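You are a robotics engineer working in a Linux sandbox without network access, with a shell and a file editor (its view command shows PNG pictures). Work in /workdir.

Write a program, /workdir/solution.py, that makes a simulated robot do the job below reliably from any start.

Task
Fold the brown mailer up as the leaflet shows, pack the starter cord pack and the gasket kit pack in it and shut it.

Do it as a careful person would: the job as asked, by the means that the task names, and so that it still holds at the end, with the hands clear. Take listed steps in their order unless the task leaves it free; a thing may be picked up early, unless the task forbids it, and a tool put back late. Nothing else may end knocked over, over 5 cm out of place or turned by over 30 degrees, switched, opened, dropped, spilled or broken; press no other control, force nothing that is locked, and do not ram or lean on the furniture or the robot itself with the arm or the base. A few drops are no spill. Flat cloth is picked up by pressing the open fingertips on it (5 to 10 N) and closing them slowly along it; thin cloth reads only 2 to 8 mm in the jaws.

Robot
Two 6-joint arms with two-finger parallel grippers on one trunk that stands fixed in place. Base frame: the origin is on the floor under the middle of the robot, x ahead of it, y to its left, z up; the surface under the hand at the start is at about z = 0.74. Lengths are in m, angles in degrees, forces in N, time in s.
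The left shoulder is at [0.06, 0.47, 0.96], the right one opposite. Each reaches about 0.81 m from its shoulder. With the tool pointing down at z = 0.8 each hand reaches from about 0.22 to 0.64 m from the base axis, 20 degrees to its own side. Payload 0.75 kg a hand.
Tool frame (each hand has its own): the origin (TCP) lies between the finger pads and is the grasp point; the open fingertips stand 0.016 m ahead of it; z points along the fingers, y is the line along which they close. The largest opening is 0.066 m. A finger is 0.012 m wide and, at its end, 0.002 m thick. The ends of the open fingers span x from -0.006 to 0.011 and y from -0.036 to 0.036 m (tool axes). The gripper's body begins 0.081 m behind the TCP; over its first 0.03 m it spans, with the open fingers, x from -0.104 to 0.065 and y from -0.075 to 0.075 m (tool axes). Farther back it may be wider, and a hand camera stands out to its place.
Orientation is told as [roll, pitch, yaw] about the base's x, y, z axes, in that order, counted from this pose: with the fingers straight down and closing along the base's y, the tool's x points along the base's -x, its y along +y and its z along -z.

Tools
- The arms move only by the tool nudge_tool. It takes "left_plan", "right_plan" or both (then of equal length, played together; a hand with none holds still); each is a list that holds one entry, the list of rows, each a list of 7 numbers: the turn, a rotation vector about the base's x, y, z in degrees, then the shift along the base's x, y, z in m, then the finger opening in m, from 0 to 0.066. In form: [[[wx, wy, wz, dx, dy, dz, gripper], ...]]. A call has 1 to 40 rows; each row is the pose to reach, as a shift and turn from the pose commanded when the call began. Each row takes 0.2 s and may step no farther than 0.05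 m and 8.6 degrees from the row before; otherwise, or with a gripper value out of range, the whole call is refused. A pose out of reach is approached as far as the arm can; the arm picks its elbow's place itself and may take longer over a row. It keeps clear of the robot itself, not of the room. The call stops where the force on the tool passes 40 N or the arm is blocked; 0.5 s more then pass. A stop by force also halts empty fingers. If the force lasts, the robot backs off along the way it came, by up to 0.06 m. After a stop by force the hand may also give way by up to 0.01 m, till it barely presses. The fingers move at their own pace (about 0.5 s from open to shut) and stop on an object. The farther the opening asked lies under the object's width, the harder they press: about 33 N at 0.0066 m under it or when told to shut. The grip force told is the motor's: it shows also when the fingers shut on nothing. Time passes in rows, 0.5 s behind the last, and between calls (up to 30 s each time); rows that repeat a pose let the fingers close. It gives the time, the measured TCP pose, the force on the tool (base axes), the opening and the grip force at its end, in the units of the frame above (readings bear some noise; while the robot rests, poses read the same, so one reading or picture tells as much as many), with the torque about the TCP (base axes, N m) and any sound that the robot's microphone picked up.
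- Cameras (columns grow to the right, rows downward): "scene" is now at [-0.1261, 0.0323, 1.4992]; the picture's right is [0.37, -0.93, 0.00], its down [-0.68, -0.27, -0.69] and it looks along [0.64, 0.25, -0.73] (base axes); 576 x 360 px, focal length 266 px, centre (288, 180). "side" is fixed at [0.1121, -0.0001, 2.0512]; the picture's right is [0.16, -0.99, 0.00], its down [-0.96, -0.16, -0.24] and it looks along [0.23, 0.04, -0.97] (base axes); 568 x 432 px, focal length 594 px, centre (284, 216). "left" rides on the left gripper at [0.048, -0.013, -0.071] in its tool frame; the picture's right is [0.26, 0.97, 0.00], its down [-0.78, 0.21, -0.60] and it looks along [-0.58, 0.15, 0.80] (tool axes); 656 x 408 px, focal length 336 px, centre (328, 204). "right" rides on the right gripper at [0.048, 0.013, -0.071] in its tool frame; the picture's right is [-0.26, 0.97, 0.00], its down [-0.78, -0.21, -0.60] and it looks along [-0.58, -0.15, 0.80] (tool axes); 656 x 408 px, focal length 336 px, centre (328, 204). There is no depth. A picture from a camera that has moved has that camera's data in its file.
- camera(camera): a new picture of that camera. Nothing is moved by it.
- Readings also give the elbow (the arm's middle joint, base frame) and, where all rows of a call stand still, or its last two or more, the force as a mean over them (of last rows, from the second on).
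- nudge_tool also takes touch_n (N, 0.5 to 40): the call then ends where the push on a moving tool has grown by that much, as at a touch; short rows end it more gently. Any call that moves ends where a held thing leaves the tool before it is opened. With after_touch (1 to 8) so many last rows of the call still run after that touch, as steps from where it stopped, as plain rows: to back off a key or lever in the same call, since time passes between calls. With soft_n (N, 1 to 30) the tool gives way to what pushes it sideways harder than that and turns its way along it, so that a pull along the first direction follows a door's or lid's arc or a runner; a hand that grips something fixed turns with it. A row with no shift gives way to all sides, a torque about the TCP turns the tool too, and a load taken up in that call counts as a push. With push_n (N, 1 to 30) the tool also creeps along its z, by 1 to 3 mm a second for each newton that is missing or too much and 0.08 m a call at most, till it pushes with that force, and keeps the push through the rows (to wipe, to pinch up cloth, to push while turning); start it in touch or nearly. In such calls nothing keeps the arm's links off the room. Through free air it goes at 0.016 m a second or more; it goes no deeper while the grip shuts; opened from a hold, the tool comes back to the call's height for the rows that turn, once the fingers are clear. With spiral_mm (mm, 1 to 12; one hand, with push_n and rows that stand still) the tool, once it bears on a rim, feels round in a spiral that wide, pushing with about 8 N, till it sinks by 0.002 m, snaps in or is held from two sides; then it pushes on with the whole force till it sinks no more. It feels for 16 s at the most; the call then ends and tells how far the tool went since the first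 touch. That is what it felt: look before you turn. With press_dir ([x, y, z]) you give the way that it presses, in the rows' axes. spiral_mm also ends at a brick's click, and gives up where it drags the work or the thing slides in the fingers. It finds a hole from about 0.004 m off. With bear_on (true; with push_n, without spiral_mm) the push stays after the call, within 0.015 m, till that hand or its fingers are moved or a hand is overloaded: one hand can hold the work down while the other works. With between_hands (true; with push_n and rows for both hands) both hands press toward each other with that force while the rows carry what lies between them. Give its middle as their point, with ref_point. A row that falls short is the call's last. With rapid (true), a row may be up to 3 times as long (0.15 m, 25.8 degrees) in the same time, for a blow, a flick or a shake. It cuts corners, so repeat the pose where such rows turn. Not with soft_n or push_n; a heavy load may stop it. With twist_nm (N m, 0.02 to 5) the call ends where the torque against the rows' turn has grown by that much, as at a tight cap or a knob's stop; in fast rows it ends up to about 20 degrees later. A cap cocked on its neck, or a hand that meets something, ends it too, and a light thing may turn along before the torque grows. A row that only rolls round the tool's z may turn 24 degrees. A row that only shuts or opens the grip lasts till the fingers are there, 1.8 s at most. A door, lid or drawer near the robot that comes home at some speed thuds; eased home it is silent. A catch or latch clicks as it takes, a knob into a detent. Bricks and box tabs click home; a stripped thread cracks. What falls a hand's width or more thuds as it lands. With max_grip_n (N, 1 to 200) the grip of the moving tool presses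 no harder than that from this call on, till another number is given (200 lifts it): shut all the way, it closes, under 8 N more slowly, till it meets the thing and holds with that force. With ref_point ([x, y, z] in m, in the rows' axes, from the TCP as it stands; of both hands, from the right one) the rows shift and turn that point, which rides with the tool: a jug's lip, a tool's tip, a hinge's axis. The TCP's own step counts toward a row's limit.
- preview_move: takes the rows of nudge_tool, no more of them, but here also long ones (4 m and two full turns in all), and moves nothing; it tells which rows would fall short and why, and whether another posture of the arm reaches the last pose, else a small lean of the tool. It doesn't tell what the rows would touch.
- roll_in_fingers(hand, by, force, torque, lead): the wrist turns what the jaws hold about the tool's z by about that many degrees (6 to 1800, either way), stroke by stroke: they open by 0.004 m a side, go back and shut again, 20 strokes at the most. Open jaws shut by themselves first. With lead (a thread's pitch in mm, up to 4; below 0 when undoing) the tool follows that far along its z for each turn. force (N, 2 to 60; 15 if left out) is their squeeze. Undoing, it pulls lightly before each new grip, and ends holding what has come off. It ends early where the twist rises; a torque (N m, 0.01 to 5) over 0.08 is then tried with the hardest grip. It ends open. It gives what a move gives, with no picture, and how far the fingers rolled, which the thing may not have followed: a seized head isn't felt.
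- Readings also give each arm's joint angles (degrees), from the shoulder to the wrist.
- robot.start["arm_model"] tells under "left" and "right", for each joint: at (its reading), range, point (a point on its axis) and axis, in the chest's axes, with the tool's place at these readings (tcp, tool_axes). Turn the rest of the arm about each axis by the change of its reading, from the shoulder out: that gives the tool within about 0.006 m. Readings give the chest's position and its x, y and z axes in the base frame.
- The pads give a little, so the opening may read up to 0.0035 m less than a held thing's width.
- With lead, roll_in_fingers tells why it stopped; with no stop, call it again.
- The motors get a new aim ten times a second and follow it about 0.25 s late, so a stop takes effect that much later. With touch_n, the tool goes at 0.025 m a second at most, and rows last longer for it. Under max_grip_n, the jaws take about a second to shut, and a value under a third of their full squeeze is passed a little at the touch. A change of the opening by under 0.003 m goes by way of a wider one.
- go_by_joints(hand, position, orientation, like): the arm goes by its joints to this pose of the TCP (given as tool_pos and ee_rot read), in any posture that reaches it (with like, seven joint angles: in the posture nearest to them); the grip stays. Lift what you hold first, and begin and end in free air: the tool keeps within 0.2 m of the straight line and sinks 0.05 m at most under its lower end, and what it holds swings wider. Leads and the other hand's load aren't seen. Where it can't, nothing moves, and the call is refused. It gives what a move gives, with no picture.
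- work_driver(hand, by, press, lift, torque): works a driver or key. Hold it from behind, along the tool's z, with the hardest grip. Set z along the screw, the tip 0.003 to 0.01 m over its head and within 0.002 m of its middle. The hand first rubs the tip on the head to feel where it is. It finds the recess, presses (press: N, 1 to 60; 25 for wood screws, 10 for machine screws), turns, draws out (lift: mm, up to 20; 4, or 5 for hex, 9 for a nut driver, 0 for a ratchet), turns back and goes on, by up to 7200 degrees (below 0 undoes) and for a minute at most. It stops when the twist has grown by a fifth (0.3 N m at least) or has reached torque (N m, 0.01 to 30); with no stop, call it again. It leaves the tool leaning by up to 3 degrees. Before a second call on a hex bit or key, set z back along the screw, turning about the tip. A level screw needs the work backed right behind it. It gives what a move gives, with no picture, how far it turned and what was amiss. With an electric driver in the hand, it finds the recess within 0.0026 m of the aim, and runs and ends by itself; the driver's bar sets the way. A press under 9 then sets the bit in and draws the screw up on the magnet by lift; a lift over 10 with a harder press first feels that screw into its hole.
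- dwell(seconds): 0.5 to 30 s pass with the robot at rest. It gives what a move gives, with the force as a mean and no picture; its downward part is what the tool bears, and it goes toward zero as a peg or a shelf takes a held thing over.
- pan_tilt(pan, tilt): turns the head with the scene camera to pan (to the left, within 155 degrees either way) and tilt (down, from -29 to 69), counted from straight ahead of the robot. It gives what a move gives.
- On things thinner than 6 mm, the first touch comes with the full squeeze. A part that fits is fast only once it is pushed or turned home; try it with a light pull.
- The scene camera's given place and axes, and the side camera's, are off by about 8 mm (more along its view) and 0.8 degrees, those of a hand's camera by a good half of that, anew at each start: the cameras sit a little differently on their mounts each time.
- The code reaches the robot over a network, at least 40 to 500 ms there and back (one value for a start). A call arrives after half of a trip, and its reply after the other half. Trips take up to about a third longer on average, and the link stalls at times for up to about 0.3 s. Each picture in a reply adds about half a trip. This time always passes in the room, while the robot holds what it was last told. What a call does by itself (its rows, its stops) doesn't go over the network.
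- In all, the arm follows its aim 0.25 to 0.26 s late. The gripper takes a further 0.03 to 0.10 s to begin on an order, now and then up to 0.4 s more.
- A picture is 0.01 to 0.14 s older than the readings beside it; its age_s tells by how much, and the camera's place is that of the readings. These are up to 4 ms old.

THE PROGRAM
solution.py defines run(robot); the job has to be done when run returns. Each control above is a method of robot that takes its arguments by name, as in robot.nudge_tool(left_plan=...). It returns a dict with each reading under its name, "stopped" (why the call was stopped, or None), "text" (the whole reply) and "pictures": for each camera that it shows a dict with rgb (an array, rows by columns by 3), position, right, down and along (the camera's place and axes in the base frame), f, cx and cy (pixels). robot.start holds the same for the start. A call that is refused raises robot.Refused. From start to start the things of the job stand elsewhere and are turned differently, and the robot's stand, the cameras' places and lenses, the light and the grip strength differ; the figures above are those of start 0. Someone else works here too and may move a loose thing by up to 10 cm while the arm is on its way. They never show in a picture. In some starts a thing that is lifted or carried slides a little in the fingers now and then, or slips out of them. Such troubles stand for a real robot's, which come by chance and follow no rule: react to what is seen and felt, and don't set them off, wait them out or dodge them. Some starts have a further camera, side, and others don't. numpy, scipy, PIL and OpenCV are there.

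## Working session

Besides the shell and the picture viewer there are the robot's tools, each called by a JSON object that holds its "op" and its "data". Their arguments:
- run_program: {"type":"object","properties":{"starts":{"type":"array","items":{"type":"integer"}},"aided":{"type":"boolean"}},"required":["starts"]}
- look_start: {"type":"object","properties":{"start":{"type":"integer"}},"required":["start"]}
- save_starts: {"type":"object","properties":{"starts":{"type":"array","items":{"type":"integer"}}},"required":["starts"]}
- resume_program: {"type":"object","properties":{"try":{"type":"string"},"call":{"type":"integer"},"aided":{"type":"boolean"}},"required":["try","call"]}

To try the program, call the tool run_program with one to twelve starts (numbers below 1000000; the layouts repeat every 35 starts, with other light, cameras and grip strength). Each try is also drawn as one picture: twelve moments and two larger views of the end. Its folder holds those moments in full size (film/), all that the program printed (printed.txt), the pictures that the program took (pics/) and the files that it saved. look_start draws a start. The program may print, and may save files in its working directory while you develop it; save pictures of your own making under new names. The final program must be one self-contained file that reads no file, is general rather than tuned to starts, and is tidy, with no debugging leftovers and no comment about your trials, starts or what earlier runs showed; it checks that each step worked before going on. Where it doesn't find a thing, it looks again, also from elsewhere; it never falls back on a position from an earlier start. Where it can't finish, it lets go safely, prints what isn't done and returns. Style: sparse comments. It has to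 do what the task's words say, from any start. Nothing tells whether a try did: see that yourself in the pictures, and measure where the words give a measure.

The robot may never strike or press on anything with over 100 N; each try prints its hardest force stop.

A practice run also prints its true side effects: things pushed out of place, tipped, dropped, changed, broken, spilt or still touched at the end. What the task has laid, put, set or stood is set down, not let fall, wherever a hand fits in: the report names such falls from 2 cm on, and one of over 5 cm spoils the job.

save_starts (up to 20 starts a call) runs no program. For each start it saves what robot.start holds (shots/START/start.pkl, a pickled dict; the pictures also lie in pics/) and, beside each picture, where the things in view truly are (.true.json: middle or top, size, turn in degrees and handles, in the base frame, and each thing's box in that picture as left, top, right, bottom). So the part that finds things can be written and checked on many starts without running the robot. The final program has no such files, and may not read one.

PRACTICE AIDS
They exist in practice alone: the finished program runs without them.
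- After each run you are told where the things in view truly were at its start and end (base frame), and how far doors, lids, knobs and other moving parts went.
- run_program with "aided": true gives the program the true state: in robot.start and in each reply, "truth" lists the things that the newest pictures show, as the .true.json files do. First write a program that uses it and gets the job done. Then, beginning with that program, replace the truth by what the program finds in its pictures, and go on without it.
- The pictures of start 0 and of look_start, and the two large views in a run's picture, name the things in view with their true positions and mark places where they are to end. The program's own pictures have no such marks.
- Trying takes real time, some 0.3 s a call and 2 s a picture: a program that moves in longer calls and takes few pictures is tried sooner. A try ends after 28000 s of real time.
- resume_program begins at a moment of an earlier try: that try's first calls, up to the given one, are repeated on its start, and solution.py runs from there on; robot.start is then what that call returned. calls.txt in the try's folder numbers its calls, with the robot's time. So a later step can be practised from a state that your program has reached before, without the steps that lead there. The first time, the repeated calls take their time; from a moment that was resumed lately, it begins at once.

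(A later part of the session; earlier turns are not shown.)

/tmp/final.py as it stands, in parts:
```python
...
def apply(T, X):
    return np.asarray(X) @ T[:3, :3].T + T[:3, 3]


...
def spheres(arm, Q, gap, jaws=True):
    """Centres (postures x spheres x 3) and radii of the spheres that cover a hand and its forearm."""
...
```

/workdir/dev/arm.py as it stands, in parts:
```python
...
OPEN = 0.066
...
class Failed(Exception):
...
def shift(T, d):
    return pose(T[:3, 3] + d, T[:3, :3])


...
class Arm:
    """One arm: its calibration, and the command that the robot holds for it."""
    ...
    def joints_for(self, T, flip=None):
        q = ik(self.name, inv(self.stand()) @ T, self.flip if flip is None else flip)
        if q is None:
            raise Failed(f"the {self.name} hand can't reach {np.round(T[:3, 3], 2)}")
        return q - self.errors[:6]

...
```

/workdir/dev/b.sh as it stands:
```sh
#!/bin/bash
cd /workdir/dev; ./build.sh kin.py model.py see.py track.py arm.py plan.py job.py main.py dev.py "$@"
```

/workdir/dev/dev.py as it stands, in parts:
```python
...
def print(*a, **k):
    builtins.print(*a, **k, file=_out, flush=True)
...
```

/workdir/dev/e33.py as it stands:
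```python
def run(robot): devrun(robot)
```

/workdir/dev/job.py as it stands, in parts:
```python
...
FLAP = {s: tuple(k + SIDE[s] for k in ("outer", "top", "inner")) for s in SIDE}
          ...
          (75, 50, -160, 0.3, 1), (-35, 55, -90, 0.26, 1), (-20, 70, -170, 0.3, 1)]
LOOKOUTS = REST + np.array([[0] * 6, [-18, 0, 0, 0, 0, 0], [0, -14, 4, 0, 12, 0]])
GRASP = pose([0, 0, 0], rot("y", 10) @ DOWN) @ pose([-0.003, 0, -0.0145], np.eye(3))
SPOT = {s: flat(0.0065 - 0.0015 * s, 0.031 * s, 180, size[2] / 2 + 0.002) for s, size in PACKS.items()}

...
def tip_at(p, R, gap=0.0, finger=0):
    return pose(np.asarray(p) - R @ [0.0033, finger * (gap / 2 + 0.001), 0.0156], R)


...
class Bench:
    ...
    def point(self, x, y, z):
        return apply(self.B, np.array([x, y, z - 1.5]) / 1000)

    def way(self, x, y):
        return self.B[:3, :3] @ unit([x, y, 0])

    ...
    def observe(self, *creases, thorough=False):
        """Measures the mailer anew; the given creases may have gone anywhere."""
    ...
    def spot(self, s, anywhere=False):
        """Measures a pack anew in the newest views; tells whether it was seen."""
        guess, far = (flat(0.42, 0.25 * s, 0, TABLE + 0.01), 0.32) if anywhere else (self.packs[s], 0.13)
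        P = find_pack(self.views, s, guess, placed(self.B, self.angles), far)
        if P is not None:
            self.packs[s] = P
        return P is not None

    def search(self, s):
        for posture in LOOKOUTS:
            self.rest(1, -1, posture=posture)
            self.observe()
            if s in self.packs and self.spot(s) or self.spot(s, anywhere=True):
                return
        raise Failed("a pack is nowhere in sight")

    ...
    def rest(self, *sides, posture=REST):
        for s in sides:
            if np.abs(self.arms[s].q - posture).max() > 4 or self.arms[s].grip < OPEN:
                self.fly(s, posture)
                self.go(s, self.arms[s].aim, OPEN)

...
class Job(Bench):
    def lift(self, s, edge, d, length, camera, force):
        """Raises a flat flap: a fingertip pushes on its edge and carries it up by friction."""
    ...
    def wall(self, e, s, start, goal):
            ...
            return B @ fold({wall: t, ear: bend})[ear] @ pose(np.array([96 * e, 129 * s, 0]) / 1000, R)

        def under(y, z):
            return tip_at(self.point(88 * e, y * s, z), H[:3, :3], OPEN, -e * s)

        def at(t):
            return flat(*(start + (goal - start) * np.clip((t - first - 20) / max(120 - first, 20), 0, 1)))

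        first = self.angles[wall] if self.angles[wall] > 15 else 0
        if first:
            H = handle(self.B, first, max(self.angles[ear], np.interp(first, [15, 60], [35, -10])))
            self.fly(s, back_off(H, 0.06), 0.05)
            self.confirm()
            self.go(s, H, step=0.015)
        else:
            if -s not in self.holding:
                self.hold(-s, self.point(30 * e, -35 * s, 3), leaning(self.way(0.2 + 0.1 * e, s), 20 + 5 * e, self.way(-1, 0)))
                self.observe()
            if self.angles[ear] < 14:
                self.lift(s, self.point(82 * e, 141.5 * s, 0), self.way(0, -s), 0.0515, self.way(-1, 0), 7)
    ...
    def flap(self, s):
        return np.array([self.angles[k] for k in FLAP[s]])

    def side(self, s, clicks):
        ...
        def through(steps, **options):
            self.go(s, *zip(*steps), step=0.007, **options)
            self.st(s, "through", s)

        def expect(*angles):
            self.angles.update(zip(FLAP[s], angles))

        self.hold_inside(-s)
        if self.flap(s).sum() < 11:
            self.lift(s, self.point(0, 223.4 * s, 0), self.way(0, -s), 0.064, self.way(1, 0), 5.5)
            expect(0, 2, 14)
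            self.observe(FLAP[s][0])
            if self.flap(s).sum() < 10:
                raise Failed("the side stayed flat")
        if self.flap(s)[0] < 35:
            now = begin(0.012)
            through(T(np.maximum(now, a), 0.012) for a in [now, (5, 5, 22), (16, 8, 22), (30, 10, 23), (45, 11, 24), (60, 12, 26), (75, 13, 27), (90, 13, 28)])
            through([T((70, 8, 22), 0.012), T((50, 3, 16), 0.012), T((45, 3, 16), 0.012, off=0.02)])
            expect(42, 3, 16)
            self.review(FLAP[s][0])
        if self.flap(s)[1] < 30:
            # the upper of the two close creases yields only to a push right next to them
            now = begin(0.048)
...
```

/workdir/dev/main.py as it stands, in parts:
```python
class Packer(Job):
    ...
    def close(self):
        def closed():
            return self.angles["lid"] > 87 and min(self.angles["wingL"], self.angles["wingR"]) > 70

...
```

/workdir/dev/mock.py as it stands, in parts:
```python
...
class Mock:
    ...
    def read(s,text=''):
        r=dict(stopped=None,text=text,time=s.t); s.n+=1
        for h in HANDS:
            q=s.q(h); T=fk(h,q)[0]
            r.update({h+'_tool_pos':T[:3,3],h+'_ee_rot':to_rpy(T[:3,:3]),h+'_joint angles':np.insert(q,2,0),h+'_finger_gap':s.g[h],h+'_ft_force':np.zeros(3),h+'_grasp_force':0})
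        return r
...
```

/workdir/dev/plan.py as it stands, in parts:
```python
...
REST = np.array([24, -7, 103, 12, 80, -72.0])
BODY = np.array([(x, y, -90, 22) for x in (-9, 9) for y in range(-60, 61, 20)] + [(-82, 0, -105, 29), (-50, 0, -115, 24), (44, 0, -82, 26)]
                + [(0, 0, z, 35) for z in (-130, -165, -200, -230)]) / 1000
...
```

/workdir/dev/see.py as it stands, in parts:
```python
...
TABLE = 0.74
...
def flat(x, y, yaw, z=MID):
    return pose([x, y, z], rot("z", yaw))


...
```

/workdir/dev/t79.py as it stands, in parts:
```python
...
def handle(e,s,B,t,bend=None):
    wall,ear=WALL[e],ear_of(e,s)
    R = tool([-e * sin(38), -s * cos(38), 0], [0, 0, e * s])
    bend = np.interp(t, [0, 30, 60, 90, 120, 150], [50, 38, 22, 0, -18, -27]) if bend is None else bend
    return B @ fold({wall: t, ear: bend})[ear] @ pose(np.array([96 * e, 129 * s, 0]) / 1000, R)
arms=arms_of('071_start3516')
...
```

```bash
cd /workdir/dev; python3 - <<'E'
import re
s=open('job.py').read()
def rep(a,b):
    global s
    assert s.count(a)==1,(a,s.count(a)); s=s.replace(a,b)
rep('''LOOKOUTS = REST + np.array([[0] * 6, [-18, 0, 0, 0, 0, 0], [0, -14, 4, 0, 12, 0]])
''','''LOOKOUTS = REST + np.array([[0] * 6, [-18, 0, 0, 0, 0, 0], [0, -14, 4, 0, 12, 0]])
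OWN_SIDE = np.array([18, -20, 100, 0, 112, 18.0])
''')
rep('''        for posture in LOOKOUTS:
            self.rest(1, -1, posture=posture)
            self.observe()
            if s in self.packs and self.spot(s) or self.spot(s, anywhere=True):
                return
''','''        for posture in (REST, OWN_SIDE, *LOOKOUTS[1:]):
            with suppress(Failed):
                self.rest(-s)
                self.rest(s, posture=posture)
                self.observe()
                if s in self.packs and self.spot(s) or self.spot(s, anywhere=True):
                    return
''')
rep('''            bend = np.interp(t, [0, 30, 60, 90, 120, 150], [50, 38, 22, 0, -18, -27]) if bend is None else bend
''','''            bend = np.interp(t, [0, 30, 60, 90, 120, 150], [steep, 38, 22, 0, -18, -27]) if bend is None else bend
''')
rep('''        first = self.angles[wall] if self.angles[wall] > 15 else 0
''','''        first = self.angles[wall] if self.angles[wall] > 15 else 0
        # a flatter ear leaves the wrist more room to roll
        steep = next((b for b in (50, 47) if abs(arm.joints_for(handle(self.B, 0, b))[5]) < 166), 44)
''')
rep('''        if self.flap(s).sum() < 11:
            self.lift(s, self.point(0, 223.4 * s, 0), self.way(0, -s), 0.064, self.way(1, 0), 5.5)
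            expect(0, 2, 14)
            self.observe(FLAP[s][0])
            if self.flap(s).sum() < 10:
                raise Failed("the side stayed flat")
''','''        for force in (6, 7, 8):
            if self.flap(s).sum() < 10:
                self.lift(s, self.point(0, 223.4 * s, 0), self.way(0, -s), 0.064, self.way(1, 0), force)
                expect(0, 2, 14)
                self.observe(FLAP[s][0])
        if self.flap(s).sum() < 10:
            raise Failed("the side stayed flat")
''')
open('job.py','w').write(s)
s=open('main.py').read()
rep('''self.angles["wingR"]) > 70''','''self.angles["wingR"]) > 50''')
open('main.py','w').write(s)
E
cat > t83.py <<'E'
exec(open('t79.py').read().split("arms=arms_of")[0])
arm=Arm('left'); e=s=1; B=flat(.35,.019,26); pt=lambda x,y,z: apply(B, np.array([x, y, z - 1.5]) / 1000)
for b in (50,47,44):
    H=handle(e,s,B,0,b); o=[]
    for T,g in ((tip_at(pt(88*e,155*s,7),H[:3,:3],OPEN,-e*s),OPEN),(H,0.002),(shift(H, e * s * H[:3, 1] * 0.031),OPEN)):
        C,r=spheres(arm,arm.joints_for(T),g); z=(C[0,:,2]-r-TABLE)*1000; o.append((z[:len(BODY)].min().round(),z[len(BODY):len(BODY)+10].min().round()))
    print(b,o)
E
OMP_NUM_THREADS=1 python3 t83.py; ./b.sh e33.py; cat mock.py | head -60; (OMP_NUM_THREADS=1 python3 mock.py > /tmp/mock.log 2>&1; tail -3 /tmp/mock/out.txt; tail -5 /tmp/mock.log)
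```

```text
50 [(np.float64(29.0), np.float64(5.0)), (np.float64(21.0), np.float64(17.0)), (np.float64(41.0), np.float64(16.0))]
47 [(np.float64(26.0), np.float64(5.0)), (np.float64(15.0), np.float64(16.0)), (np.float64(36.0), np.float64(15.0))]
44 [(np.float64(22.0), np.float64(5.0)), (np.float64(9.0), np.float64(15.0)), (np.float64(31.0), np.float64(14.0))]
import sys,os,time
os.makedirs('/tmp/mock',exist_ok=True); os.chdir('/tmp/mock')
exec(open('/workdir/solution.py').read())
class Mock:
    class Refused(Exception): pass
    def __init__(s,x,y,yaw):
        s.C={h:pose([.35,.18*SIGN[h],1.03],DOWN) for h in HANDS}; s.flip=dict.fromkeys(HANDS,False); s.g=dict.fromkeys(HANDS,.066); s.t=0; s.B=flat(x,y,yaw); s.job=None
        s.packs={1:flat(.45,.31,30,.7495),-1:flat(.45,-.26,70,.749)}; s.A={}; s.n=0; s.start=s.read()
    def q(s,h):
        q=ik(h,s.C[h],s.flip[h]); return q+sag(q)
    def read(s,text=''):
        r=dict(stopped=None,text=text,time=s.t); s.n+=1
        for h in HANDS:
            q=s.q(h); T=fk(h,q)[0]
            r.update({h+'_tool_pos':T[:3,3],h+'_ee_rot':to_rpy(T[:3,:3]),h+'_joint angles':np.insert(q,2,0),h+'_finger_gap':s.g[h],h+'_ft_force':np.zeros(3),h+'_grasp_force':0})
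        return r
    def sync(s):
        j=s.job
        if j.B is not None and j.rig.robot.__dict__.get('T',{}).get('step',1)>0: s.B=j.B; s.A=dict(j.angles)
        s.packs.update({k:v for k,v in j.packs.items() if k!=getattr(s,"held",(0,0))[1]})
    def nudge_tool(s,left_plan=None,right_plan=None,**o):
        assert not(left_plan and right_plan) or len(left_plan[0])==len(right_plan[0])
        for h,p in zip(HANDS,(left_plan,right_plan)):
            if p:
                R=np.array([[0]*7]+p[0]); assert 1<len(R)<=41 and np.linalg.norm(np.diff(R[:,3:6],axis=0),axis=1).max()<=.05 and 0<=R[:,6].min() and R[:,6].max()<=.066
                r=Rot.from_rotvec(R[:,:3],degrees=True); assert np.degrees((r[1:]*r[:-1].inv()).magnitude()).max()<=8.6
                s.C[h]=pose(s.C[h][:3,3]+R[-1,3:6],r[-1].as_matrix()@s.C[h][:3,:3]); n=len(R)
                low=s.C[h][2,3]<.93; s.g[h]=max(R[-1,6],.002*low)
                for k,P in list(s.packs.items()):
                    if np.linalg.norm(P[:3,3]-s.C[h][:3,3])<.048 and R[-1,6]==0 and k==SIGN[h]: s.held=(h,k)
                if getattr(s,'held',(0,))[0]==h:
                    k=s.held[1]; s.packs[k]=fk(h,s.q(h))[0]@inv(GRASP); s.g[h]=max(s.g[h],PACKS[k][1]-.002)
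                    if R[-1,6]>.05: del s.held
        s.t+=.5+.2*n; return s.read('heard: click, click' if o.get('max_grip_n')==8 else '')
    def go_by_joints(s,hand,position,orientation,like): s.C[hand]=pose(position,from_rpy(orientation)); s.flip[hand]=like[5]<0; s.t+=2; return s.read()
    def dwell(s,seconds): s.t+=seconds; return s.read()
    def pan_tilt(s,pan,tilt): return s.read()
    def camera(s,camera):
        s.sync(); s.n+=1
        if camera=='scene': P=pose([-.13,0,1.49],rot('y',34)@np.array([[0,0,1],[-1,0,0],[0,-1,0.]])); H,W,f=360,576,266
        else: P=fk(camera,s.q(camera))[0]@MOUNT[camera]; H,W,f=408,656,336
        pic=dict(rgb=np.full((H,W,3),150,np.uint8),position=P[:3,3],right=P[:3,0],down=P[:3,1],along=P[:3,2],f=f,cx=W/2,cy=H/2)
        v=View(pic,np.ones(3,np.float32)); polys=[(apply(F,SLABS[k].corners),np.array((225,185,135))*(.75+.25*abs(F[2,2]))) for k,F in placed(s.B,s.A).items()]
        polys.sort(key=lambda p:-np.linalg.norm(p[0].mean(0)-P[:3,3])-(p[0][:,2].max()<.745))
        polys+=[(apply(F,SLABS[k].corners),(40,120,50) if k>0 else (50,80,170)) for k,F in s.packs.items() if s.A.get('lid',0)<30]
        if camera!='scene': polys+=[(apply(P@inv(MOUNT[camera]),(np.vstack([FINGER,FINGER[[0,4]]+[0,0,-.02]])+[0,s.g[camera]/2,0])*[1,k,1]),(40,40,40)) for k in (1,-1)]
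        for X,c in polys:
            m=np.zeros((H,W),np.uint8); v.paint(m,X); pic['rgb'][m>0]=c
        tr=[dict(name='brown mailer',centre=s.B[:3,3],yaw=place(s.B)[2]-90,tilt=0)]+[dict(name=m,centre=s.packs[k][:3,3],yaw=place(s.packs[k])[2],tilt=0) for k,m in ((1,'starter cord pack'),(-1,'gasket kit pack'))]
        tr+=[dict(name='brown mailer '+n,now=s.A.get(k,0)) for n,k in globals().get('SHORT',{}).items()]
        return dict(text='',pictures={camera:pic},truth=tr)
m=Mock(.33,.04,float(sys.argv[1]) if sys.argv[1:] else 10)
_i=Bench.__init__
def _j(self,rig): _i(self,rig); m.job=self
Bench.__init__=_j
t0=time.time(); run(m); sys.stdout.write(f'mock {m.n} calls {m.t:.0f} s sim, {time.time()-t0:.0f} s real\n')
#602 astride(75,) l tip (-42,17,97) push (1,-4,-10) F0 g66 box(-0,-1,-0)  
#609 OBS review:until (377,2,2) 0.81 lid=90 wingL=89 wingR=89 outerL outerR 
DONE 948.2999999999996
mock 610 calls 948 s sim, 116 s real
```

{"op": "run_program", "data": {"starts": [3516,3506,3508,3510,3511,3512,3515,3517,3520,3530,3533], "aided": true}}

```text
start 3516: the program ran to its end; ended at 1189 s after 551 calls; force stops 0; side effects: none; picture: runs/072_start3516/film.png
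truly, at the start (base frame, m): brown mailer middle [0.29, 0.015, 0.741], turned -68.0 degrees; starter cord pack middle [0.433, 0.294, 0.749], turned 45.0 degrees; brown mailer inside top [0.293, 0.017, 0.743], turned -68.0 degrees; gasket kit pack middle [0.417, -0.266, 0.749], turned -83.0 degrees; brown mailer right wall top middle [0.349, -0.134, 0.741], turned to 0.0 degrees (shut 90.0, open 0.0); brown mailer right outer wall middle [0.336, -0.101, 0.741], turned to -0.0 degrees (shut 90.0, open 0.0); brown mailer right inner wall middle [0.361, -0.165, 0.741], turned to 0.0 degrees (shut 90.0, open 0.0); brown mailer right front ear middle [0.252, -0.124, 0.741], turned to -0.0 degrees (shut 90.0, open 0.0); brown mailer left back ear middle [0.328, 0.154, 0.741], turned to 0.0 degrees (shut 90.0, open 0.0); brown mailer left outer wall middle [0.244, 0.131, 0.741], turned to -0.0 degrees (shut 90.0, open 0.0); brown mailer left wall top middle [0.231, 0.164, 0.741], turned to 0.0 degrees (shut 90.0, open 0.0); brown mailer right back ear middle [0.413, -0.06, 0.741], turned to 0.0 degrees (shut 90.0, open 0.0); brown mailer left lid wing middle [0.413, 0.177, 0.741], turned to 0.0 degrees (shut 90.0, open 0.0); brown mailer left inner wall middle [0.218, 0.195, 0.741], turned to 0.0 degrees (shut 90.0, open 0.0); brown mailer back wall middle [0.372, 0.048, 0.741], turned to -0.0 degrees (shut 90.0, open 0.0); brown mailer front wall middle [0.208, -0.017, 0.741], turned to 0.0 degrees (shut 90.0, open 0.0)
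truly, at the end (base frame, m): brown mailer middle [0.396, 0.003, 0.741], turned -89.0 degrees; starter cord pack middle [0.398, 0.037, 0.752], turned 0.0 degrees; brown mailer inside top [0.4, 0.003, 0.743], turned -89.0 degrees; gasket kit pack middle [0.401, -0.028, 0.752], turned 0.0 degrees; brown mailer left wall top middle [0.396, 0.094, 0.805], turned to 78.6 degrees (shut 90.0, open 0.0); brown mailer right wall top middle [0.397, -0.087, 0.805], turned to 80.3 degrees (shut 90.0, open 0.0); brown mailer left front ear middle [0.362, 0.093, 0.774], turned to 89.5 degrees (shut 90.0, open 0.0); brown mailer left outer wall middle [0.396, 0.097, 0.773], turned to 89.6 degrees (shut 90.0, open 0.0); brown mailer right front ear middle [0.363, -0.087, 0.774], turned to 89.5 degrees (shut 90.0, open 0.0); brown mailer right outer wall middle [0.397, -0.09, 0.773], turned to 89.6 degrees (shut 90.0, open 0.0); brown mailer left lid wing middle [0.4, 0.086, 0.779], turned to 89.0 degrees (shut 90.0, open 0.0); brown mailer left inner wall middle [0.396, 0.09, 0.775], turned to 100.6 degrees (shut 90.0, open 0.0); brown mailer right lid wing middle [0.402, -0.079, 0.779], turned to 89.0 degrees (shut 90.0, open 0.0); brown mailer right inner wall middle [0.397, -0.083, 0.775], turned to 98.9 degrees (shut 90.0, open 0.0); brown mailer left back ear middle [0.428, 0.094, 0.772], turned to 89.5 degrees (shut 90.0, open 0.0); brown mailer right back ear middle [0.43, -0.086, 0.772], turned to 89.5 degrees (shut 90.0, open 0.0)
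truly, parts that move: brown mailer right wall top turns from 90 (shut) to 0 (open) degrees: 0 at the start, -1.1 to 89.3 on the way, 80.3 at the end; brown mailer right outer wall turns from 90 (shut) to 0 (open) degrees: -0 at the start, -0.1 to 90 on the way, 89.6 at the end; brown mailer right inner wall turns from 90 (shut) to 0 (open) degrees: 0 at the start, -0.2 to 106.7 on the way, 98.9 at the end; brown mailer right front ear turns from 90 (shut) to 0 (open) degrees: -0 at the start, -24.8 to 151.2 on the way, 89.5 at the end; brown mailer left back ear turns from 90 (shut) to 0 (open) degrees: 0 at the start, -21.2 to 154.8 on the way, 89.5 at the end; brown mailer left outer wall turns from 90 (shut) to 0 (open) degrees: -0 at the start, -0 to 90.4 on the way, 89.6 at the end; brown mailer left wall top turns from 90 (shut) to 0 (open) degrees: 0 at the start, -0.1 to 90.2 on the way, 78.6 at the end; brown mailer right back ear turns from 90 (shut) to 0 (open) degrees: 0 at the start, -16.6 to 154.5 on the way, 89.5 at the end

start 3506: the program ran to its end; ended at 1374 s after 666 calls; force stops 0; side effects: none; picture: runs/072_start3506/film.png
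truly, at the start (base frame, m): brown mailer middle [0.307, -0.008, 0.741], turned -72.0 degrees; starter cord pack middle [0.44, 0.312, 0.749], turned 151.0 degrees; brown mailer inside top [0.311, -0.007, 0.743], turned -72.0 degrees; gasket kit pack middle [0.507, -0.186, 0.749], turned -82.0 degrees; brown mailer left back ear middle [0.354, 0.128, 0.741], turned to 0.0 degrees (shut 90.0, open 0.0); brown mailer left lid wing middle [0.441, 0.146, 0.741], turned to 0.0 degrees (shut 90.0, open 0.0); brown mailer left wall top middle [0.258, 0.144, 0.741], turned to 0.0 degrees (shut 90.0, open 0.0); brown mailer left inner wall middle [0.247, 0.176, 0.741], turned to 0.0 degrees (shut 90.0, open 0.0); brown mailer left outer wall middle [0.269, 0.111, 0.741], turned to -0.0 degrees (shut 90.0, open 0.0); brown mailer right front ear middle [0.26, -0.144, 0.741], turned to -0.0 degrees (shut 90.0, open 0.0); brown mailer front wall middle [0.224, -0.035, 0.741], turned to 0.0 degrees (shut 90.0, open 0.0); brown mailer right outer wall middle [0.346, -0.127, 0.741], turned to -0.0 degrees (shut 90.0, open 0.0); brown mailer back wall middle [0.391, 0.019, 0.741], turned to -0.0 degrees (shut 90.0, open 0.0); brown mailer lid middle [0.473, 0.046, 0.741], turned to -0.0 degrees (shut 90.0, open 0.0); brown mailer right wall top middle [0.357, -0.16, 0.741], turned to 0.0 degrees (shut 90.0, open 0.0); brown mailer right inner wall middle [0.367, -0.193, 0.741], turned to 0.0 degrees (shut 90.0, open 0.0)
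truly, at the end (base frame, m): brown mailer middle [0.384, -0.002, 0.741], turned -88.0 degrees; starter cord pack middle [0.381, 0.03, 0.752], turned 2.0 degrees; brown mailer inside top [0.388, -0.002, 0.743], turned -88.0 degrees; gasket kit pack middle [0.386, -0.033, 0.752], turned 2.0 degrees; brown mailer right wall top middle [0.387, -0.092, 0.805], turned to 78.8 degrees (shut 90.0, open 0.0); brown mailer left wall top middle [0.382, 0.088, 0.805], turned to 79.1 degrees (shut 90.0, open 0.0); brown mailer right front ear middle [0.353, -0.093, 0.774], turned to 89.5 degrees (shut 90.0, open 0.0); brown mailer right outer wall middle [0.387, -0.096, 0.773], turned to 89.6 degrees (shut 90.0, open 0.0); brown mailer left outer wall middle [0.382, 0.091, 0.773], turned to 89.6 degrees (shut 90.0, open 0.0); brown mailer left front ear middle [0.348, 0.087, 0.774], turned to 89.5 degrees (shut 90.0, open 0.0); brown mailer right lid wing middle [0.39, -0.084, 0.779], turned to 89.1 degrees (shut 90.0, open 0.0); brown mailer right inner wall middle [0.387, -0.089, 0.775], turned to 100.4 degrees (shut 90.0, open 0.0); brown mailer left lid wing middle [0.386, 0.08, 0.779], turned to 89.1 degrees (shut 90.0, open 0.0); brown mailer left inner wall middle [0.382, 0.084, 0.775], turned to 100.1 degrees (shut 90.0, open 0.0); brown mailer left back ear middle [0.414, 0.089, 0.772], turned to 89.5 degrees (shut 90.0, open 0.0); brown mailer right back ear middle [0.419, -0.091, 0.772], turned to 89.5 degrees (shut 90.0, open 0.0)
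truly, parts that move: brown mailer left back ear turns from 90 (shut) to 0 (open) degrees: 0 at the start, -19.5 to 155.3 on the way, 89.5 at the end; brown mailer left lid wing turns from 90 (shut) to 0 (open) degrees: 0 at the start, -0.5 to 102.4 on the way, 89.1 at the end; brown mailer left wall top turns from 90 (shut) to 0 (open) degrees: 0 at the start, -0.3 to 86.1 on the way, 79.1 at the end; brown mailer left inner wall turns from 90 (shut) to 0 (open) degrees: 0 at the start, -0.1 to 109 on the way, 100.1 at the end; brown mailer left outer wall turns from 90 (shut) to 0 (open) degrees: -0 at the start, -0 to 90.4 on the way, 89.6 at the end; brown mailer right front ear turns from 90 (shut) to 0 (open) degrees: -0 at the start, -24.8 to 150.4 on the way, 89.5 at the end; brown mailer front wall turns from 90 (shut) to 0 (open) degrees: 0 at the start, 0 to 144 on the way, 85.2 at the end; brown mailer right outer wall turns from 90 (shut) to 0 (open) degrees: -0 at the start, -0 to 90.4 on the way, 89.6 at the end

start 3508: the program ran to its end; ended at 1108 s after 537 calls; force stops 1, the hardest at 40 N; side effects: none; picture: runs/072_start3508/film.png
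truly, at the start (base frame, m): brown mailer middle [0.357, 0.003, 0.741], turned -51.0 degrees; starter cord pack middle [0.529, 0.333, 0.749], turned -154.0 degrees; brown mailer inside top [0.36, 0.006, 0.743], turned -51.0 degrees; gasket kit pack middle [0.384, -0.287, 0.749], turned -1.0 degrees; brown mailer front wall middle [0.288, -0.051, 0.741], turned to 0.0 degrees (shut 90.0, open 0.0); brown mailer left back ear middle [0.353, 0.147, 0.741], turned to 0.0 degrees (shut 90.0, open 0.0); brown mailer right front ear middle [0.361, -0.141, 0.741], turned to -0.0 degrees (shut 90.0, open 0.0); brown mailer left wall top middle [0.257, 0.128, 0.741], turned to 0.0 degrees (shut 90.0, open 0.0); brown mailer left inner wall middle [0.235, 0.155, 0.741], turned to 0.0 degrees (shut 90.0, open 0.0); brown mailer left outer wall middle [0.279, 0.101, 0.741], turned to -0.0 degrees (shut 90.0, open 0.0); brown mailer left front ear middle [0.217, 0.039, 0.741], turned to -0.0 degrees (shut 90.0, open 0.0); brown mailer left lid wing middle [0.427, 0.195, 0.741], turned to 0.0 degrees (shut 90.0, open 0.0); brown mailer right outer wall middle [0.435, -0.094, 0.741], turned to -0.0 degrees (shut 90.0, open 0.0); brown mailer right wall top middle [0.457, -0.121, 0.741], turned to 0.0 degrees (shut 90.0, open 0.0); brown mailer back wall middle [0.426, 0.058, 0.741], turned to -0.0 degrees (shut 90.0, open 0.0); brown mailer lid middle [0.493, 0.112, 0.741], turned to -0.0 degrees (shut 90.0, open 0.0)
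truly, at the end (base frame, m): brown mailer middle [0.394, 0.001, 0.741], turned -91.0 degrees; starter cord pack middle [0.4, 0.034, 0.752], turned 177.0 degrees; brown mailer inside top [0.398, 0.001, 0.743], turned -91.0 degrees; gasket kit pack middle [0.399, -0.031, 0.752], turned -1.0 degrees; brown mailer right wall top middle [0.392, -0.09, 0.805], turned to 80.2 degrees (shut 90.0, open 0.0); brown mailer left wall top middle [0.396, 0.091, 0.805], turned to 80.5 degrees (shut 90.0, open 0.0); brown mailer left front ear middle [0.362, 0.091, 0.773], turned to 89.5 degrees (shut 90.0, open 0.0); brown mailer left outer wall middle [0.396, 0.094, 0.773], turned to 89.6 degrees (shut 90.0, open 0.0); brown mailer right front ear middle [0.359, -0.089, 0.773], turned to 89.5 degrees (shut 90.0, open 0.0); brown mailer right outer wall middle [0.392, -0.093, 0.773], turned to 89.6 degrees (shut 90.0, open 0.0); brown mailer left lid wing middle [0.4, 0.083, 0.779], turned to 89.0 degrees (shut 90.0, open 0.0); brown mailer right lid wing middle [0.396, -0.082, 0.779], turned to 89.0 degrees (shut 90.0, open 0.0); brown mailer left inner wall middle [0.396, 0.087, 0.775], turned to 98.8 degrees (shut 90.0, open 0.0); brown mailer right inner wall middle [0.393, -0.086, 0.775], turned to 99.1 degrees (shut 90.0, open 0.0); brown mailer right back ear middle [0.425, -0.09, 0.772], turned to 89.5 degrees (shut 90.0, open 0.0); brown mailer left back ear middle [0.428, 0.09, 0.772], turned to 89.5 degrees (shut 90.0, open 0.0)
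truly, parts that move: brown mailer front wall turns from 90 (shut) to 0 (open) degrees: 0 at the start, 0 to 145.4 on the way, 86.3 at the end; brown mailer left back ear turns from 90 (shut) to 0 (open) degrees: 0 at the start, -25.4 to 154.5 on the way, 89.5 at the end; brown mailer right front ear turns from 90 (shut) to 0 (open) degrees: -0 at the start, -25.4 to 152.7 on the way, 89.5 at the end; brown mailer left wall top turns from 90 (shut) to 0 (open) degrees: 0 at the start, -0.9 to 97.5 on the way, 80.5 at the end; brown mailer left inner wall turns from 90 (shut) to 0 (open) degrees: 0 at the start, -0.2 to 111.7 on the way, 98.8 at the end; brown mailer left outer wall turns from 90 (shut) to 0 (open) degrees: -0 at the start, -0.1 to 90.4 on the way, 89.6 at the end; brown mailer left front ear turns from 90 (shut) to 0 (open) degrees: -0 at the start, -20.5 to 153.2 on the way, 89.5 at the end; brown mailer left lid wing turns from 90 (shut) to 0 (open) degrees: 0 at the start, -2.6 to 100.5 on the way, 89 at the end

start 3510: the program ran to its end; ended at 1092 s after 538 calls; force stops 0; side effects: none; picture: runs/072_start3510/film.png
truly, at the start (base frame, m): brown mailer middle [0.358, 0.099, 0.741], turned -89.0 degrees; starter cord pack middle [0.381, 0.411, 0.749], turned 150.0 degrees; brown mailer inside top [0.362, 0.099, 0.743], turned -89.0 degrees; gasket kit pack middle [0.405, -0.231, 0.749], turned -14.0 degrees; brown mailer left inner wall middle [0.353, 0.293, 0.741], turned to 0.0 degrees (shut 90.0, open 0.0); brown mailer left back ear middle [0.442, 0.216, 0.741], turned to 0.0 degrees (shut 90.0, open 0.0); brown mailer left wall top middle [0.354, 0.258, 0.741], turned to 0.0 degrees (shut 90.0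, open 0.0); brown mailer right front ear middle [0.274, -0.018, 0.741], turned to -0.0 degrees (shut 90.0, open 0.0); brown mailer left lid wing middle [0.53, 0.208, 0.741], turned to 0.0 degrees (shut 90.0, open 0.0); brown mailer right outer wall middle [0.361, -0.026, 0.741], turned to -0.0 degrees (shut 90.0, open 0.0); brown mailer right wall top middle [0.362, -0.061, 0.741], turned to 0.0 degrees (shut 90.0, open 0.0); brown mailer left outer wall middle [0.355, 0.224, 0.741], turned to -0.0 degrees (shut 90.0, open 0.0); brown mailer right inner wall middle [0.363, -0.096, 0.741], turned to 0.0 degrees (shut 90.0, open 0.0); brown mailer front wall middle [0.27, 0.096, 0.741], turned to 0.0 degrees (shut 90.0, open 0.0); brown mailer right back ear middle [0.447, -0.014, 0.741], turned to 0.0 degrees (shut 90.0, open 0.0); brown mailer left front ear middle [0.269, 0.211, 0.741], turned to -0.0 degrees (shut 90.0, open 0.0)
truly, at the end (base frame, m): brown mailer middle [0.392, 0.004, 0.741], turned -92.0 degrees; starter cord pack middle [0.397, 0.038, 0.752], turned -3.0 degrees; brown mailer inside top [0.396, 0.004, 0.743], turned -92.0 degrees; gasket kit pack middle [0.397, -0.028, 0.752], turned -2.0 degrees; brown mailer left wall top middle [0.395, 0.094, 0.805], turned to 80.4 degrees (shut 90.0, open 0.0); brown mailer right wall top middle [0.39, -0.086, 0.805], turned to 79.9 degrees (shut 90.0, open 0.0); brown mailer left front ear middle [0.362, 0.095, 0.773], turned to 89.5 degrees (shut 90.0, open 0.0); brown mailer left outer wall middle [0.396, 0.097, 0.773], turned to 89.6 degrees (shut 90.0, open 0.0); brown mailer right outer wall middle [0.389, -0.09, 0.773], turned to 89.6 degrees (shut 90.0, open 0.0); brown mailer right front ear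 middle [0.356, -0.085, 0.773], turned to 89.5 degrees (shut 90.0, open 0.0); brown mailer left lid wing middle [0.398, 0.086, 0.779], turned to 89.0 degrees (shut 90.0, open 0.0); brown mailer left inner wall middle [0.395, 0.09, 0.775], turned to 98.9 degrees (shut 90.0, open 0.0); brown mailer right lid wing middle [0.393, -0.079, 0.779], turned to 89.0 degrees (shut 90.0, open 0.0); brown mailer right inner wall middle [0.39, -0.083, 0.775], turned to 99.4 degrees (shut 90.0, open 0.0); brown mailer left back ear middle [0.427, 0.093, 0.772], turned to 89.5 degrees (shut 90.0, open 0.0); brown mailer right back ear middle [0.421, -0.087, 0.772], turned to 89.5 degrees (shut 90.0, open 0.0)
truly, parts that move: brown mailer left inner wall turns from 90 (shut) to 0 (open) degrees: 0 at the start, -0.1 to 109.3 on the way, 98.9 at the end; brown mailer left back ear turns from 90 (shut) to 0 (open) degrees: 0 at the start, -22.2 to 156 on the way, 89.5 at the end; brown mailer left wall top turns from 90 (shut) to 0 (open) degrees: 0 at the start, -0.3 to 90.4 on the way, 80.4 at the end; brown mailer right front ear turns from 90 (shut) to 0 (open) degrees: -0 at the start, -24.9 to 150.4 on the way, 89.5 at the end; brown mailer left lid wing turns from 90 (shut) to 0 (open) degrees: 0 at the start, 0 to 102.8 on the way, 89 at the end; brown mailer right outer wall turns from 90 (shut) to 0 (open) degrees: -0 at the start, -0 to 90.4 on the way, 89.6 at the end; brown mailer right wall top turns from 90 (shut) to 0 (open) degrees: 0 at the start, -0.2 to 87.7 on the way, 79.9 at the end; brown mailer left outer wall turns from 90 (shut) to 0 (open) degrees: -0 at the start, -0.1 to 90.4 on the way, 89.6 at the end

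start 3511: the program ran to its end; ended at 367 s after 202 calls; force stops 0; side effects: none; picture: runs/072_start3511/film.png
truly, at the start (base frame, m): brown mailer middle [0.375, 0.126, 0.741], turned -129.0 degrees; starter cord pack middle [0.436, 0.475, 0.749], turned 180.0 degrees; brown mailer inside top [0.378, 0.124, 0.743], turned -129.0 degrees; gasket kit pack middle [0.459, -0.276, 0.749], turned -50.0 degrees; brown mailer right wall top middle [0.274, 0.003, 0.741], turned to 0.0 degrees (shut 90.0, open 0.0); brown mailer right inner wall middle [0.252, -0.024, 0.741], turned to 0.0 degrees (shut 90.0, open 0.0); brown mailer right outer wall middle [0.296, 0.03, 0.741], turned to -0.0 degrees (shut 90.0, open 0.0); brown mailer right back ear middle [0.37, -0.017, 0.741], turned to 0.0 degrees (shut 90.0, open 0.0); brown mailer left front ear middle [0.381, 0.27, 0.741], turned to -0.0 degrees (shut 90.0, open 0.0); brown mailer right front ear middle [0.236, 0.092, 0.741], turned to -0.0 degrees (shut 90.0, open 0.0); brown mailer left outer wall middle [0.455, 0.223, 0.741], turned to -0.0 degrees (shut 90.0, open 0.0); brown mailer front wall middle [0.308, 0.182, 0.741], turned to 0.0 degrees (shut 90.0, open 0.0); brown mailer right lid wing middle [0.444, -0.066, 0.741], turned to 0.0 degrees (shut 90.0, open 0.0); brown mailer left wall top middle [0.477, 0.25, 0.741], turned to 0.0 degrees (shut 90.0, open 0.0); brown mailer left inner wall middle [0.498, 0.277, 0.741], turned to 0.0 degrees (shut 90.0, open 0.0); brown mailer back wall middle [0.444, 0.071, 0.741], turned to -0.0 degrees (shut 90.0, open 0.0)
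truly, at the end (base frame, m): brown mailer middle [0.375, 0.126, 0.741], turned -129.0 degrees; starter cord pack middle [0.436, 0.475, 0.749], turned 180.0 degrees; brown mailer inside top [0.378, 0.124, 0.743], turned -129.0 degrees; gasket kit pack middle [0.459, -0.276, 0.749], turned -50.0 degrees; brown mailer left front ear middle [0.381, 0.27, 0.741], turned to -0.0 degrees (shut 90.0, open 0.0); brown mailer front wall middle [0.308, 0.182, 0.741], turned to 0.0 degrees (shut 90.0, open 0.0); brown mailer left outer wall middle [0.455, 0.223, 0.741], turned to -0.0 degrees (shut 90.0, open 0.0); brown mailer left wall top middle [0.477, 0.25, 0.741], turned to 0.0 degrees (shut 90.0, open 0.0); brown mailer left inner wall middle [0.498, 0.277, 0.741], turned to 0.0 degrees (shut 90.0, open 0.0); brown mailer left back ear middle [0.515, 0.16, 0.741], turned to 0.0 degrees (shut 90.0, open 0.0); brown mailer right front ear middle [0.236, 0.092, 0.741], turned to -0.0 degrees (shut 90.0, open 0.0); brown mailer back wall middle [0.444, 0.071, 0.741], turned to -0.0 degrees (shut 90.0, open 0.0); brown mailer right lid wing middle [0.444, -0.066, 0.741], turned to 0.0 degrees (shut 90.0, open 0.0); brown mailer right outer wall middle [0.296, 0.03, 0.741], turned to -0.0 degrees (shut 90.0, open 0.0); brown mailer right back ear middle [0.37, -0.017, 0.741], turned to 0.0 degrees (shut 90.0, open 0.0); brown mailer right inner wall middle [0.252, -0.024, 0.741], turned to 0.0 degrees (shut 90.0, open 0.0)
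truly, parts that move: brown mailer right wall top turns from 90 (shut) to 0 (open) degrees: 0 at the start, 0 to 0 on the way, 0 at the end; brown mailer right inner wall turns from 90 (shut) to 0 (open) degrees: 0 at the start, 0 to 0 on the way, 0 at the end; brown mailer right outer wall turns from 90 (shut) to 0 (open) degrees: -0 at the start, -0 to -0 on the way, -0 at the end; brown mailer right back ear turns from 90 (shut) to 0 (open) degrees: 0 at the start, 0 to 0 on the way, 0 at the end; brown mailer left front ear turns from 90 (shut) to 0 (open) degrees: -0 at the start, -0 to -0 on the way, -0 at the end; brown mailer right front ear turns from 90 (shut) to 0 (open) degrees: -0 at the start, -0 to -0 on the way, -0 at the end; brown mailer left outer wall turns from 90 (shut) to 0 (open) degrees: -0 at the start, -0 to -0 on the way, -0 at the end; brown mailer front wall turns from 90 (shut) to 0 (open) degrees: 0 at the start, 0 to 0 on the way, 0 at the end

start 3512: the program ran to its end; ended at 1072 s after 511 calls; force stops 0; side effects: none; picture: runs/072_start3512/film.png
truly, at the start (base frame, m): brown mailer middle [0.304, 0.128, 0.741], turned -60.0 degrees; starter cord pack middle [0.411, 0.549, 0.749], turned 107.0 degrees; brown mailer inside top [0.308, 0.13, 0.743], turned -60.0 degrees; gasket kit pack middle [0.516, -0.208, 0.749], turned 25.0 degrees; brown mailer left back ear middle [0.321, 0.271, 0.741], turned to 0.0 degrees (shut 90.0, open 0.0); brown mailer left lid wing middle [0.403, 0.307, 0.741], turned to 0.0 degrees (shut 90.0, open 0.0); brown mailer right front ear middle [0.287, -0.015, 0.741], turned to -0.0 degrees (shut 90.0, open 0.0); brown mailer left outer wall middle [0.242,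 0.236, 0.741], turned to -0.0 degrees (shut 90.0, open 0.0); brown mailer left wall top middle [0.224, 0.266, 0.741], turned to 0.0 degrees (shut 90.0, open 0.0); brown mailer left inner wall middle [0.207, 0.296, 0.741], turned to 0.0 degrees (shut 90.0, open 0.0); brown mailer right outer wall middle [0.367, 0.02, 0.741], turned to -0.0 degrees (shut 90.0, open 0.0); brown mailer back wall middle [0.381, 0.173, 0.741], turned to -0.0 degrees (shut 90.0, open 0.0); brown mailer right wall top middle [0.385, -0.01, 0.741], turned to 0.0 degrees (shut 90.0, open 0.0); brown mailer lid middle [0.455, 0.216, 0.741], turned to -0.0 degrees (shut 90.0, open 0.0); brown mailer front wall middle [0.229, 0.084, 0.741], turned to 0.0 degrees (shut 90.0, open 0.0); brown mailer right inner wall middle [0.402, -0.04, 0.741], turned to 0.0 degrees (shut 90.0, open 0.0)
truly, at the end (base frame, m): brown mailer middle [0.397, 0.003, 0.741], turned -91.0 degrees; starter cord pack middle [0.4, 0.034, 0.752], turned -1.0 degrees; gasket kit pack middle [0.402, -0.029, 0.752], turned 180.0 degrees; brown mailer right wall top middle [0.396, -0.088, 0.805], turned to 79.8 degrees (shut 90.0, open 0.0); brown mailer left wall top middle [0.399, 0.093, 0.805], turned to 80.8 degrees (shut 90.0, open 0.0); brown mailer left front ear middle [0.365, 0.093, 0.773], turned to 89.5 degrees (shut 90.0, open 0.0); brown mailer right front ear middle [0.363, -0.087, 0.773], turned to 89.5 degrees (shut 90.0, open 0.0); brown mailer right outer wall middle [0.396, -0.091, 0.773], turned to 89.6 degrees (shut 90.0, open 0.0); brown mailer left outer wall middle [0.399, 0.096, 0.773], turned to 89.6 degrees (shut 90.0, open 0.0); brown mailer right lid wing middle [0.398, -0.08, 0.779], turned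 to 89.0 degrees (shut 90.0, open 0.0); brown mailer right inner wall middle [0.396, -0.084, 0.775], turned to 99.4 degrees (shut 90.0, open 0.0); brown mailer left lid wing middle [0.4, 0.085, 0.779], turned to 89.0 degrees (shut 90.0, open 0.0); brown mailer left inner wall middle [0.399, 0.089, 0.775], turned to 98.4 degrees (shut 90.0, open 0.0); brown mailer left back ear middle [0.43, 0.092, 0.771], turned to 89.5 degrees (shut 90.0, open 0.0); brown mailer lid middle [0.399, 0.003, 0.802], turned to 92.0 degrees (shut 90.0, open 0.0); brown mailer front wall middle [0.339, 0.004, 0.773], turned to 86.1 degrees (shut 90.0, open 0.0)
truly, parts that move: brown mailer left back ear turns from 90 (shut) to 0 (open) degrees: 0 at the start, -25.5 to 154.5 on the way, 89.5 at the end; brown mailer left lid wing turns from 90 (shut) to 0 (open) degrees: 0 at the start, -0.5 to 100.3 on the way, 89 at the end; brown mailer right front ear turns from 90 (shut) to 0 (open) degrees: -0 at the start, -25.9 to 151.2 on the way, 89.5 at the end; brown mailer left outer wall turns from 90 (shut) to 0 (open) degrees: -0 at the start, -0 to 90.4 on the way, 89.6 at the end; brown mailer left wall top turns from 90 (shut) to 0 (open) degrees: 0 at the start, -1.1 to 97.5 on the way, 80.8 at the end; brown mailer left inner wall turns from 90 (shut) to 0 (open) degrees: 0 at the start, -0.1 to 111.9 on the way, 98.4 at the end; brown mailer right outer wall turns from 90 (shut) to 0 (open) degrees: -0 at the start, -0 to 90.1 on the way, 89.6 at the end; brown mailer back wall turns from 90 (shut) to 0 (open) degrees: -0 at the start, -0 to 145.7 on the way, 90.4 at the end

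start 3515: the program ran to its end; ended at 1479 s after 662 calls; force stops 0; side effects: none; picture: runs/072_start3515/film.png
truly, at the start (base frame, m): brown mailer middle [0.295, 0.172, 0.741], turned -102.0 degrees; starter cord pack middle [0.457, 0.436, 0.749], turned -151.0 degrees; brown mailer inside top [0.299, 0.171, 0.743], turned -102.0 degrees; gasket kit pack middle [0.466, -0.096, 0.749], turned 81.0 degrees; brown mailer right back ear middle [0.356, 0.041, 0.741], turned to 0.0 degrees (shut 90.0, open 0.0); brown mailer right wall top middle [0.262, 0.015, 0.741], turned to 0.0 degrees (shut 90.0, open 0.0); brown mailer right lid wing middle [0.444, 0.032, 0.741], turned to 0.0 degrees (shut 90.0, open 0.0); brown mailer right inner wall middle [0.254, -0.018, 0.741], turned to 0.0 degrees (shut 90.0, open 0.0); brown mailer right outer wall middle [0.269, 0.049, 0.741], turned to -0.0 degrees (shut 90.0, open 0.0); brown mailer back wall middle [0.381, 0.153, 0.741], turned to -0.0 degrees (shut 90.0, open 0.0); brown mailer lid middle [0.466, 0.135, 0.741], turned to -0.0 degrees (shut 90.0, open 0.0); brown mailer right front ear middle [0.186, 0.077, 0.741], turned to -0.0 degrees (shut 90.0, open 0.0); brown mailer tuck flap middle [0.546, 0.118, 0.741], turned to -0.0 degrees (shut 90.0, open 0.0); brown mailer front wall middle [0.209, 0.19, 0.741], turned to 0.0 degrees (shut 90.0, open 0.0); brown mailer left inner wall middle [0.335, 0.362, 0.741], turned to 0.0 degrees (shut 90.0, open 0.0); brown mailer left wall top middle [0.328, 0.328, 0.741], turned to 0.0 degrees (shut 90.0, open 0.0)
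truly, at the end (base frame, m): brown mailer middle [0.404, -0.001, 0.741], turned -91.0 degrees; starter cord pack middle [0.407, 0.032, 0.752], turned 177.0 degrees; gasket kit pack middle [0.407, -0.033, 0.752], turned 178.0 degrees; brown mailer right wall top middle [0.401, -0.091, 0.805], turned to 80.1 degrees (shut 90.0, open 0.0); brown mailer left wall top middle [0.406, 0.089, 0.805], turned to 79.8 degrees (shut 90.0, open 0.0); brown mailer left front ear middle [0.372, 0.09, 0.773], turned to 89.5 degrees (shut 90.0, open 0.0); brown mailer right front ear middle [0.368, -0.09, 0.773], turned to 89.5 degrees (shut 90.0, open 0.0); brown mailer right outer wall middle [0.401, -0.095, 0.773], turned to 89.6 degrees (shut 90.0, open 0.0); brown mailer left outer wall middle [0.406, 0.092, 0.773], turned to 89.6 degrees (shut 90.0, open 0.0); brown mailer right inner wall middle [0.401, -0.088, 0.775], turned to 99.2 degrees (shut 90.0, open 0.0); brown mailer left lid wing middle [0.409, 0.081, 0.779], turned to 89.1 degrees (shut 90.0, open 0.0); brown mailer left inner wall middle [0.406, 0.085, 0.775], turned to 99.4 degrees (shut 90.0, open 0.0); brown mailer right back ear middle [0.433, -0.092, 0.772], turned to 89.5 degrees (shut 90.0, open 0.0); brown mailer left back ear middle [0.438, 0.088, 0.772], turned to 89.5 degrees (shut 90.0, open 0.0); brown mailer lid middle [0.406, -0.001, 0.802], turned to 93.1 degrees (shut 90.0, open 0.0); brown mailer front wall middle [0.345, 0.0, 0.773], turned to 86.0 degrees (shut 90.0, open 0.0)
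truly, parts that move: brown mailer right back ear turns from 90 (shut) to 0 (open) degrees: 0 at the start, -23.2 to 156.5 on the way, 89.5 at the end; brown mailer right wall top turns from 90 (shut) to 0 (open) degrees: 0 at the start, -0.1 to 91 on the way, 80.1 at the end; brown mailer right lid wing turns from 90 (shut) to 0 (open) degrees: 0 at the start, -0.3 to 91.9 on the way, 89 at the end; brown mailer right inner wall turns from 90 (shut) to 0 (open) degrees: 0 at the start, 0 to 108.8 on the way, 99.2 at the end; brown mailer right outer wall turns from 90 (shut) to 0 (open) degrees: -0 at the start, -0 to 90.4 on the way, 89.6 at the end; brown mailer back wall turns from 90 (shut) to 0 (open) degrees: -0 at the start, -0.2 to 144.8 on the way, 89.4 at the end; brown mailer lid turns from 90 (shut) to 0 (open) degrees: -0 at the start, -0.9 to 93.1 on the way, 93.1 at the end; brown mailer right front ear turns from 90 (shut) to 0 (open) degrees: -0 at the start, -19.7 to 149.8 on the way, 89.5 at the end

start 3517: the program ran to its end; ended at 353 s after 198 calls; force stops 0; side effects: none; picture: runs/072_start3517/film.png
truly, at the start (base frame, m): brown mailer middle [0.292, -0.048, 0.741], turned -87.0 degrees; starter cord pack middle [0.353, 0.34, 0.749], turned 175.0 degrees; brown mailer inside top [0.296, -0.048, 0.743], turned -87.0 degrees; gasket kit pack middle [0.443, -0.237, 0.749], turned -179.0 degrees; brown mailer right back ear middle [0.385, -0.158, 0.741], turned to 0.0 degrees (shut 90.0, open 0.0); brown mailer right lid wing middle [0.473, -0.143, 0.741], turned to 0.0 degrees (shut 90.0, open 0.0); brown mailer right outer wall middle [0.299, -0.173, 0.741], turned to -0.0 degrees (shut 90.0, open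 0.0); brown mailer back wall middle [0.38, -0.043, 0.741], turned to -0.0 degrees (shut 90.0, open 0.0); brown mailer right wall top middle [0.301, -0.207, 0.741], turned to 0.0 degrees (shut 90.0, open 0.0); brown mailer lid middle [0.466, -0.038, 0.741], turned to -0.0 degrees (shut 90.0, open 0.0); brown mailer right inner wall middle [0.303, -0.242, 0.741], turned to 0.0 degrees (shut 90.0, open 0.0); brown mailer left back ear middle [0.372, 0.072, 0.741], turned to 0.0 degrees (shut 90.0, open 0.0); brown mailer left inner wall middle [0.281, 0.146, 0.741], turned to 0.0 degrees (shut 90.0, open 0.0); brown mailer left wall top middle [0.283, 0.112, 0.741], turned to 0.0 degrees (shut 90.0, open 0.0); brown mailer left lid wing middle [0.461, 0.067, 0.741], turned to 0.0 degrees (shut 90.0, open 0.0); brown mailer left outer wall middle [0.285, 0.077, 0.741], turned to -0.0 degrees (shut 90.0, open 0.0)
truly, at the end (base frame, m): brown mailer middle [0.292, -0.048, 0.741], turned -87.0 degrees; starter cord pack middle [0.353, 0.34, 0.749], turned 175.0 degrees; brown mailer inside top [0.296, -0.048, 0.743], turned -87.0 degrees; gasket kit pack middle [0.443, -0.237, 0.749], turned -179.0 degrees; brown mailer right inner wall middle [0.303, -0.242, 0.741], turned to 0.0 degrees (shut 90.0, open 0.0); brown mailer right wall top middle [0.301, -0.207, 0.741], turned to 0.0 degrees (shut 90.0, open 0.0); brown mailer right outer wall middle [0.299, -0.173, 0.741], turned to -0.0 degrees (shut 90.0, open 0.0); brown mailer right back ear middle [0.385, -0.158, 0.741], turned to 0.0 degrees (shut 90.0, open 0.0); brown mailer left inner wall middle [0.281, 0.146, 0.741], turned to 0.0 degrees (shut 90.0, open 0.0); brown mailer right front ear middle [0.212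, -0.167, 0.741], turned to -0.0 degrees (shut 90.0, open 0.0); brown mailer left wall top middle [0.283, 0.112, 0.741], turned to 0.0 degrees (shut 90.0, open 0.0); brown mailer right lid wing middle [0.473, -0.143, 0.741], turned to 0.0 degrees (shut 90.0, open 0.0); brown mailer left back ear middle [0.372, 0.072, 0.741], turned to 0.0 degrees (shut 90.0, open 0.0); brown mailer left outer wall middle [0.285, 0.077, 0.741], turned to -0.0 degrees (shut 90.0, open 0.0); brown mailer left lid wing middle [0.461, 0.067, 0.741], turned to 0.0 degrees (shut 90.0, open 0.0); brown mailer back wall middle [0.38, -0.043, 0.741], turned to -0.0 degrees (shut 90.0, open 0.0)
truly, parts that move: brown mailer right back ear turns from 90 (shut) to 0 (open) degrees: 0 at the start, 0 to 0 on the way, 0 at the end; brown mailer right lid wing turns from 90 (shut) to 0 (open) degrees: 0 at the start, 0 to 0 on the way, 0 at the end; brown mailer right outer wall turns from 90 (shut) to 0 (open) degrees: -0 at the start, -0 to -0 on the way, -0 at the end; brown mailer back wall turns from 90 (shut) to 0 (open) degrees: -0 at the start, -0 to -0 on the way, -0 at the end; brown mailer right wall top turns from 90 (shut) to 0 (open) degrees: 0 at the start, 0 to 0 on the way, 0 at the end; brown mailer lid turns from 90 (shut) to 0 (open) degrees: -0 at the start, -0 to -0 on the way, -0 at the end; brown mailer right inner wall turns from 90 (shut) to 0 (open) degrees: 0 at the start, 0 to 0 on the way, 0 at the end; brown mailer left back ear turns from 90 (shut) to 0 (open) degrees: 0 at the start, 0 to 0 on the way, 0 at the end

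start 3520: the program ran to its end; ended at 1290 s after 594 calls; force stops 1, the hardest at 40 N; side effects: none; picture: runs/072_start3520/film.png
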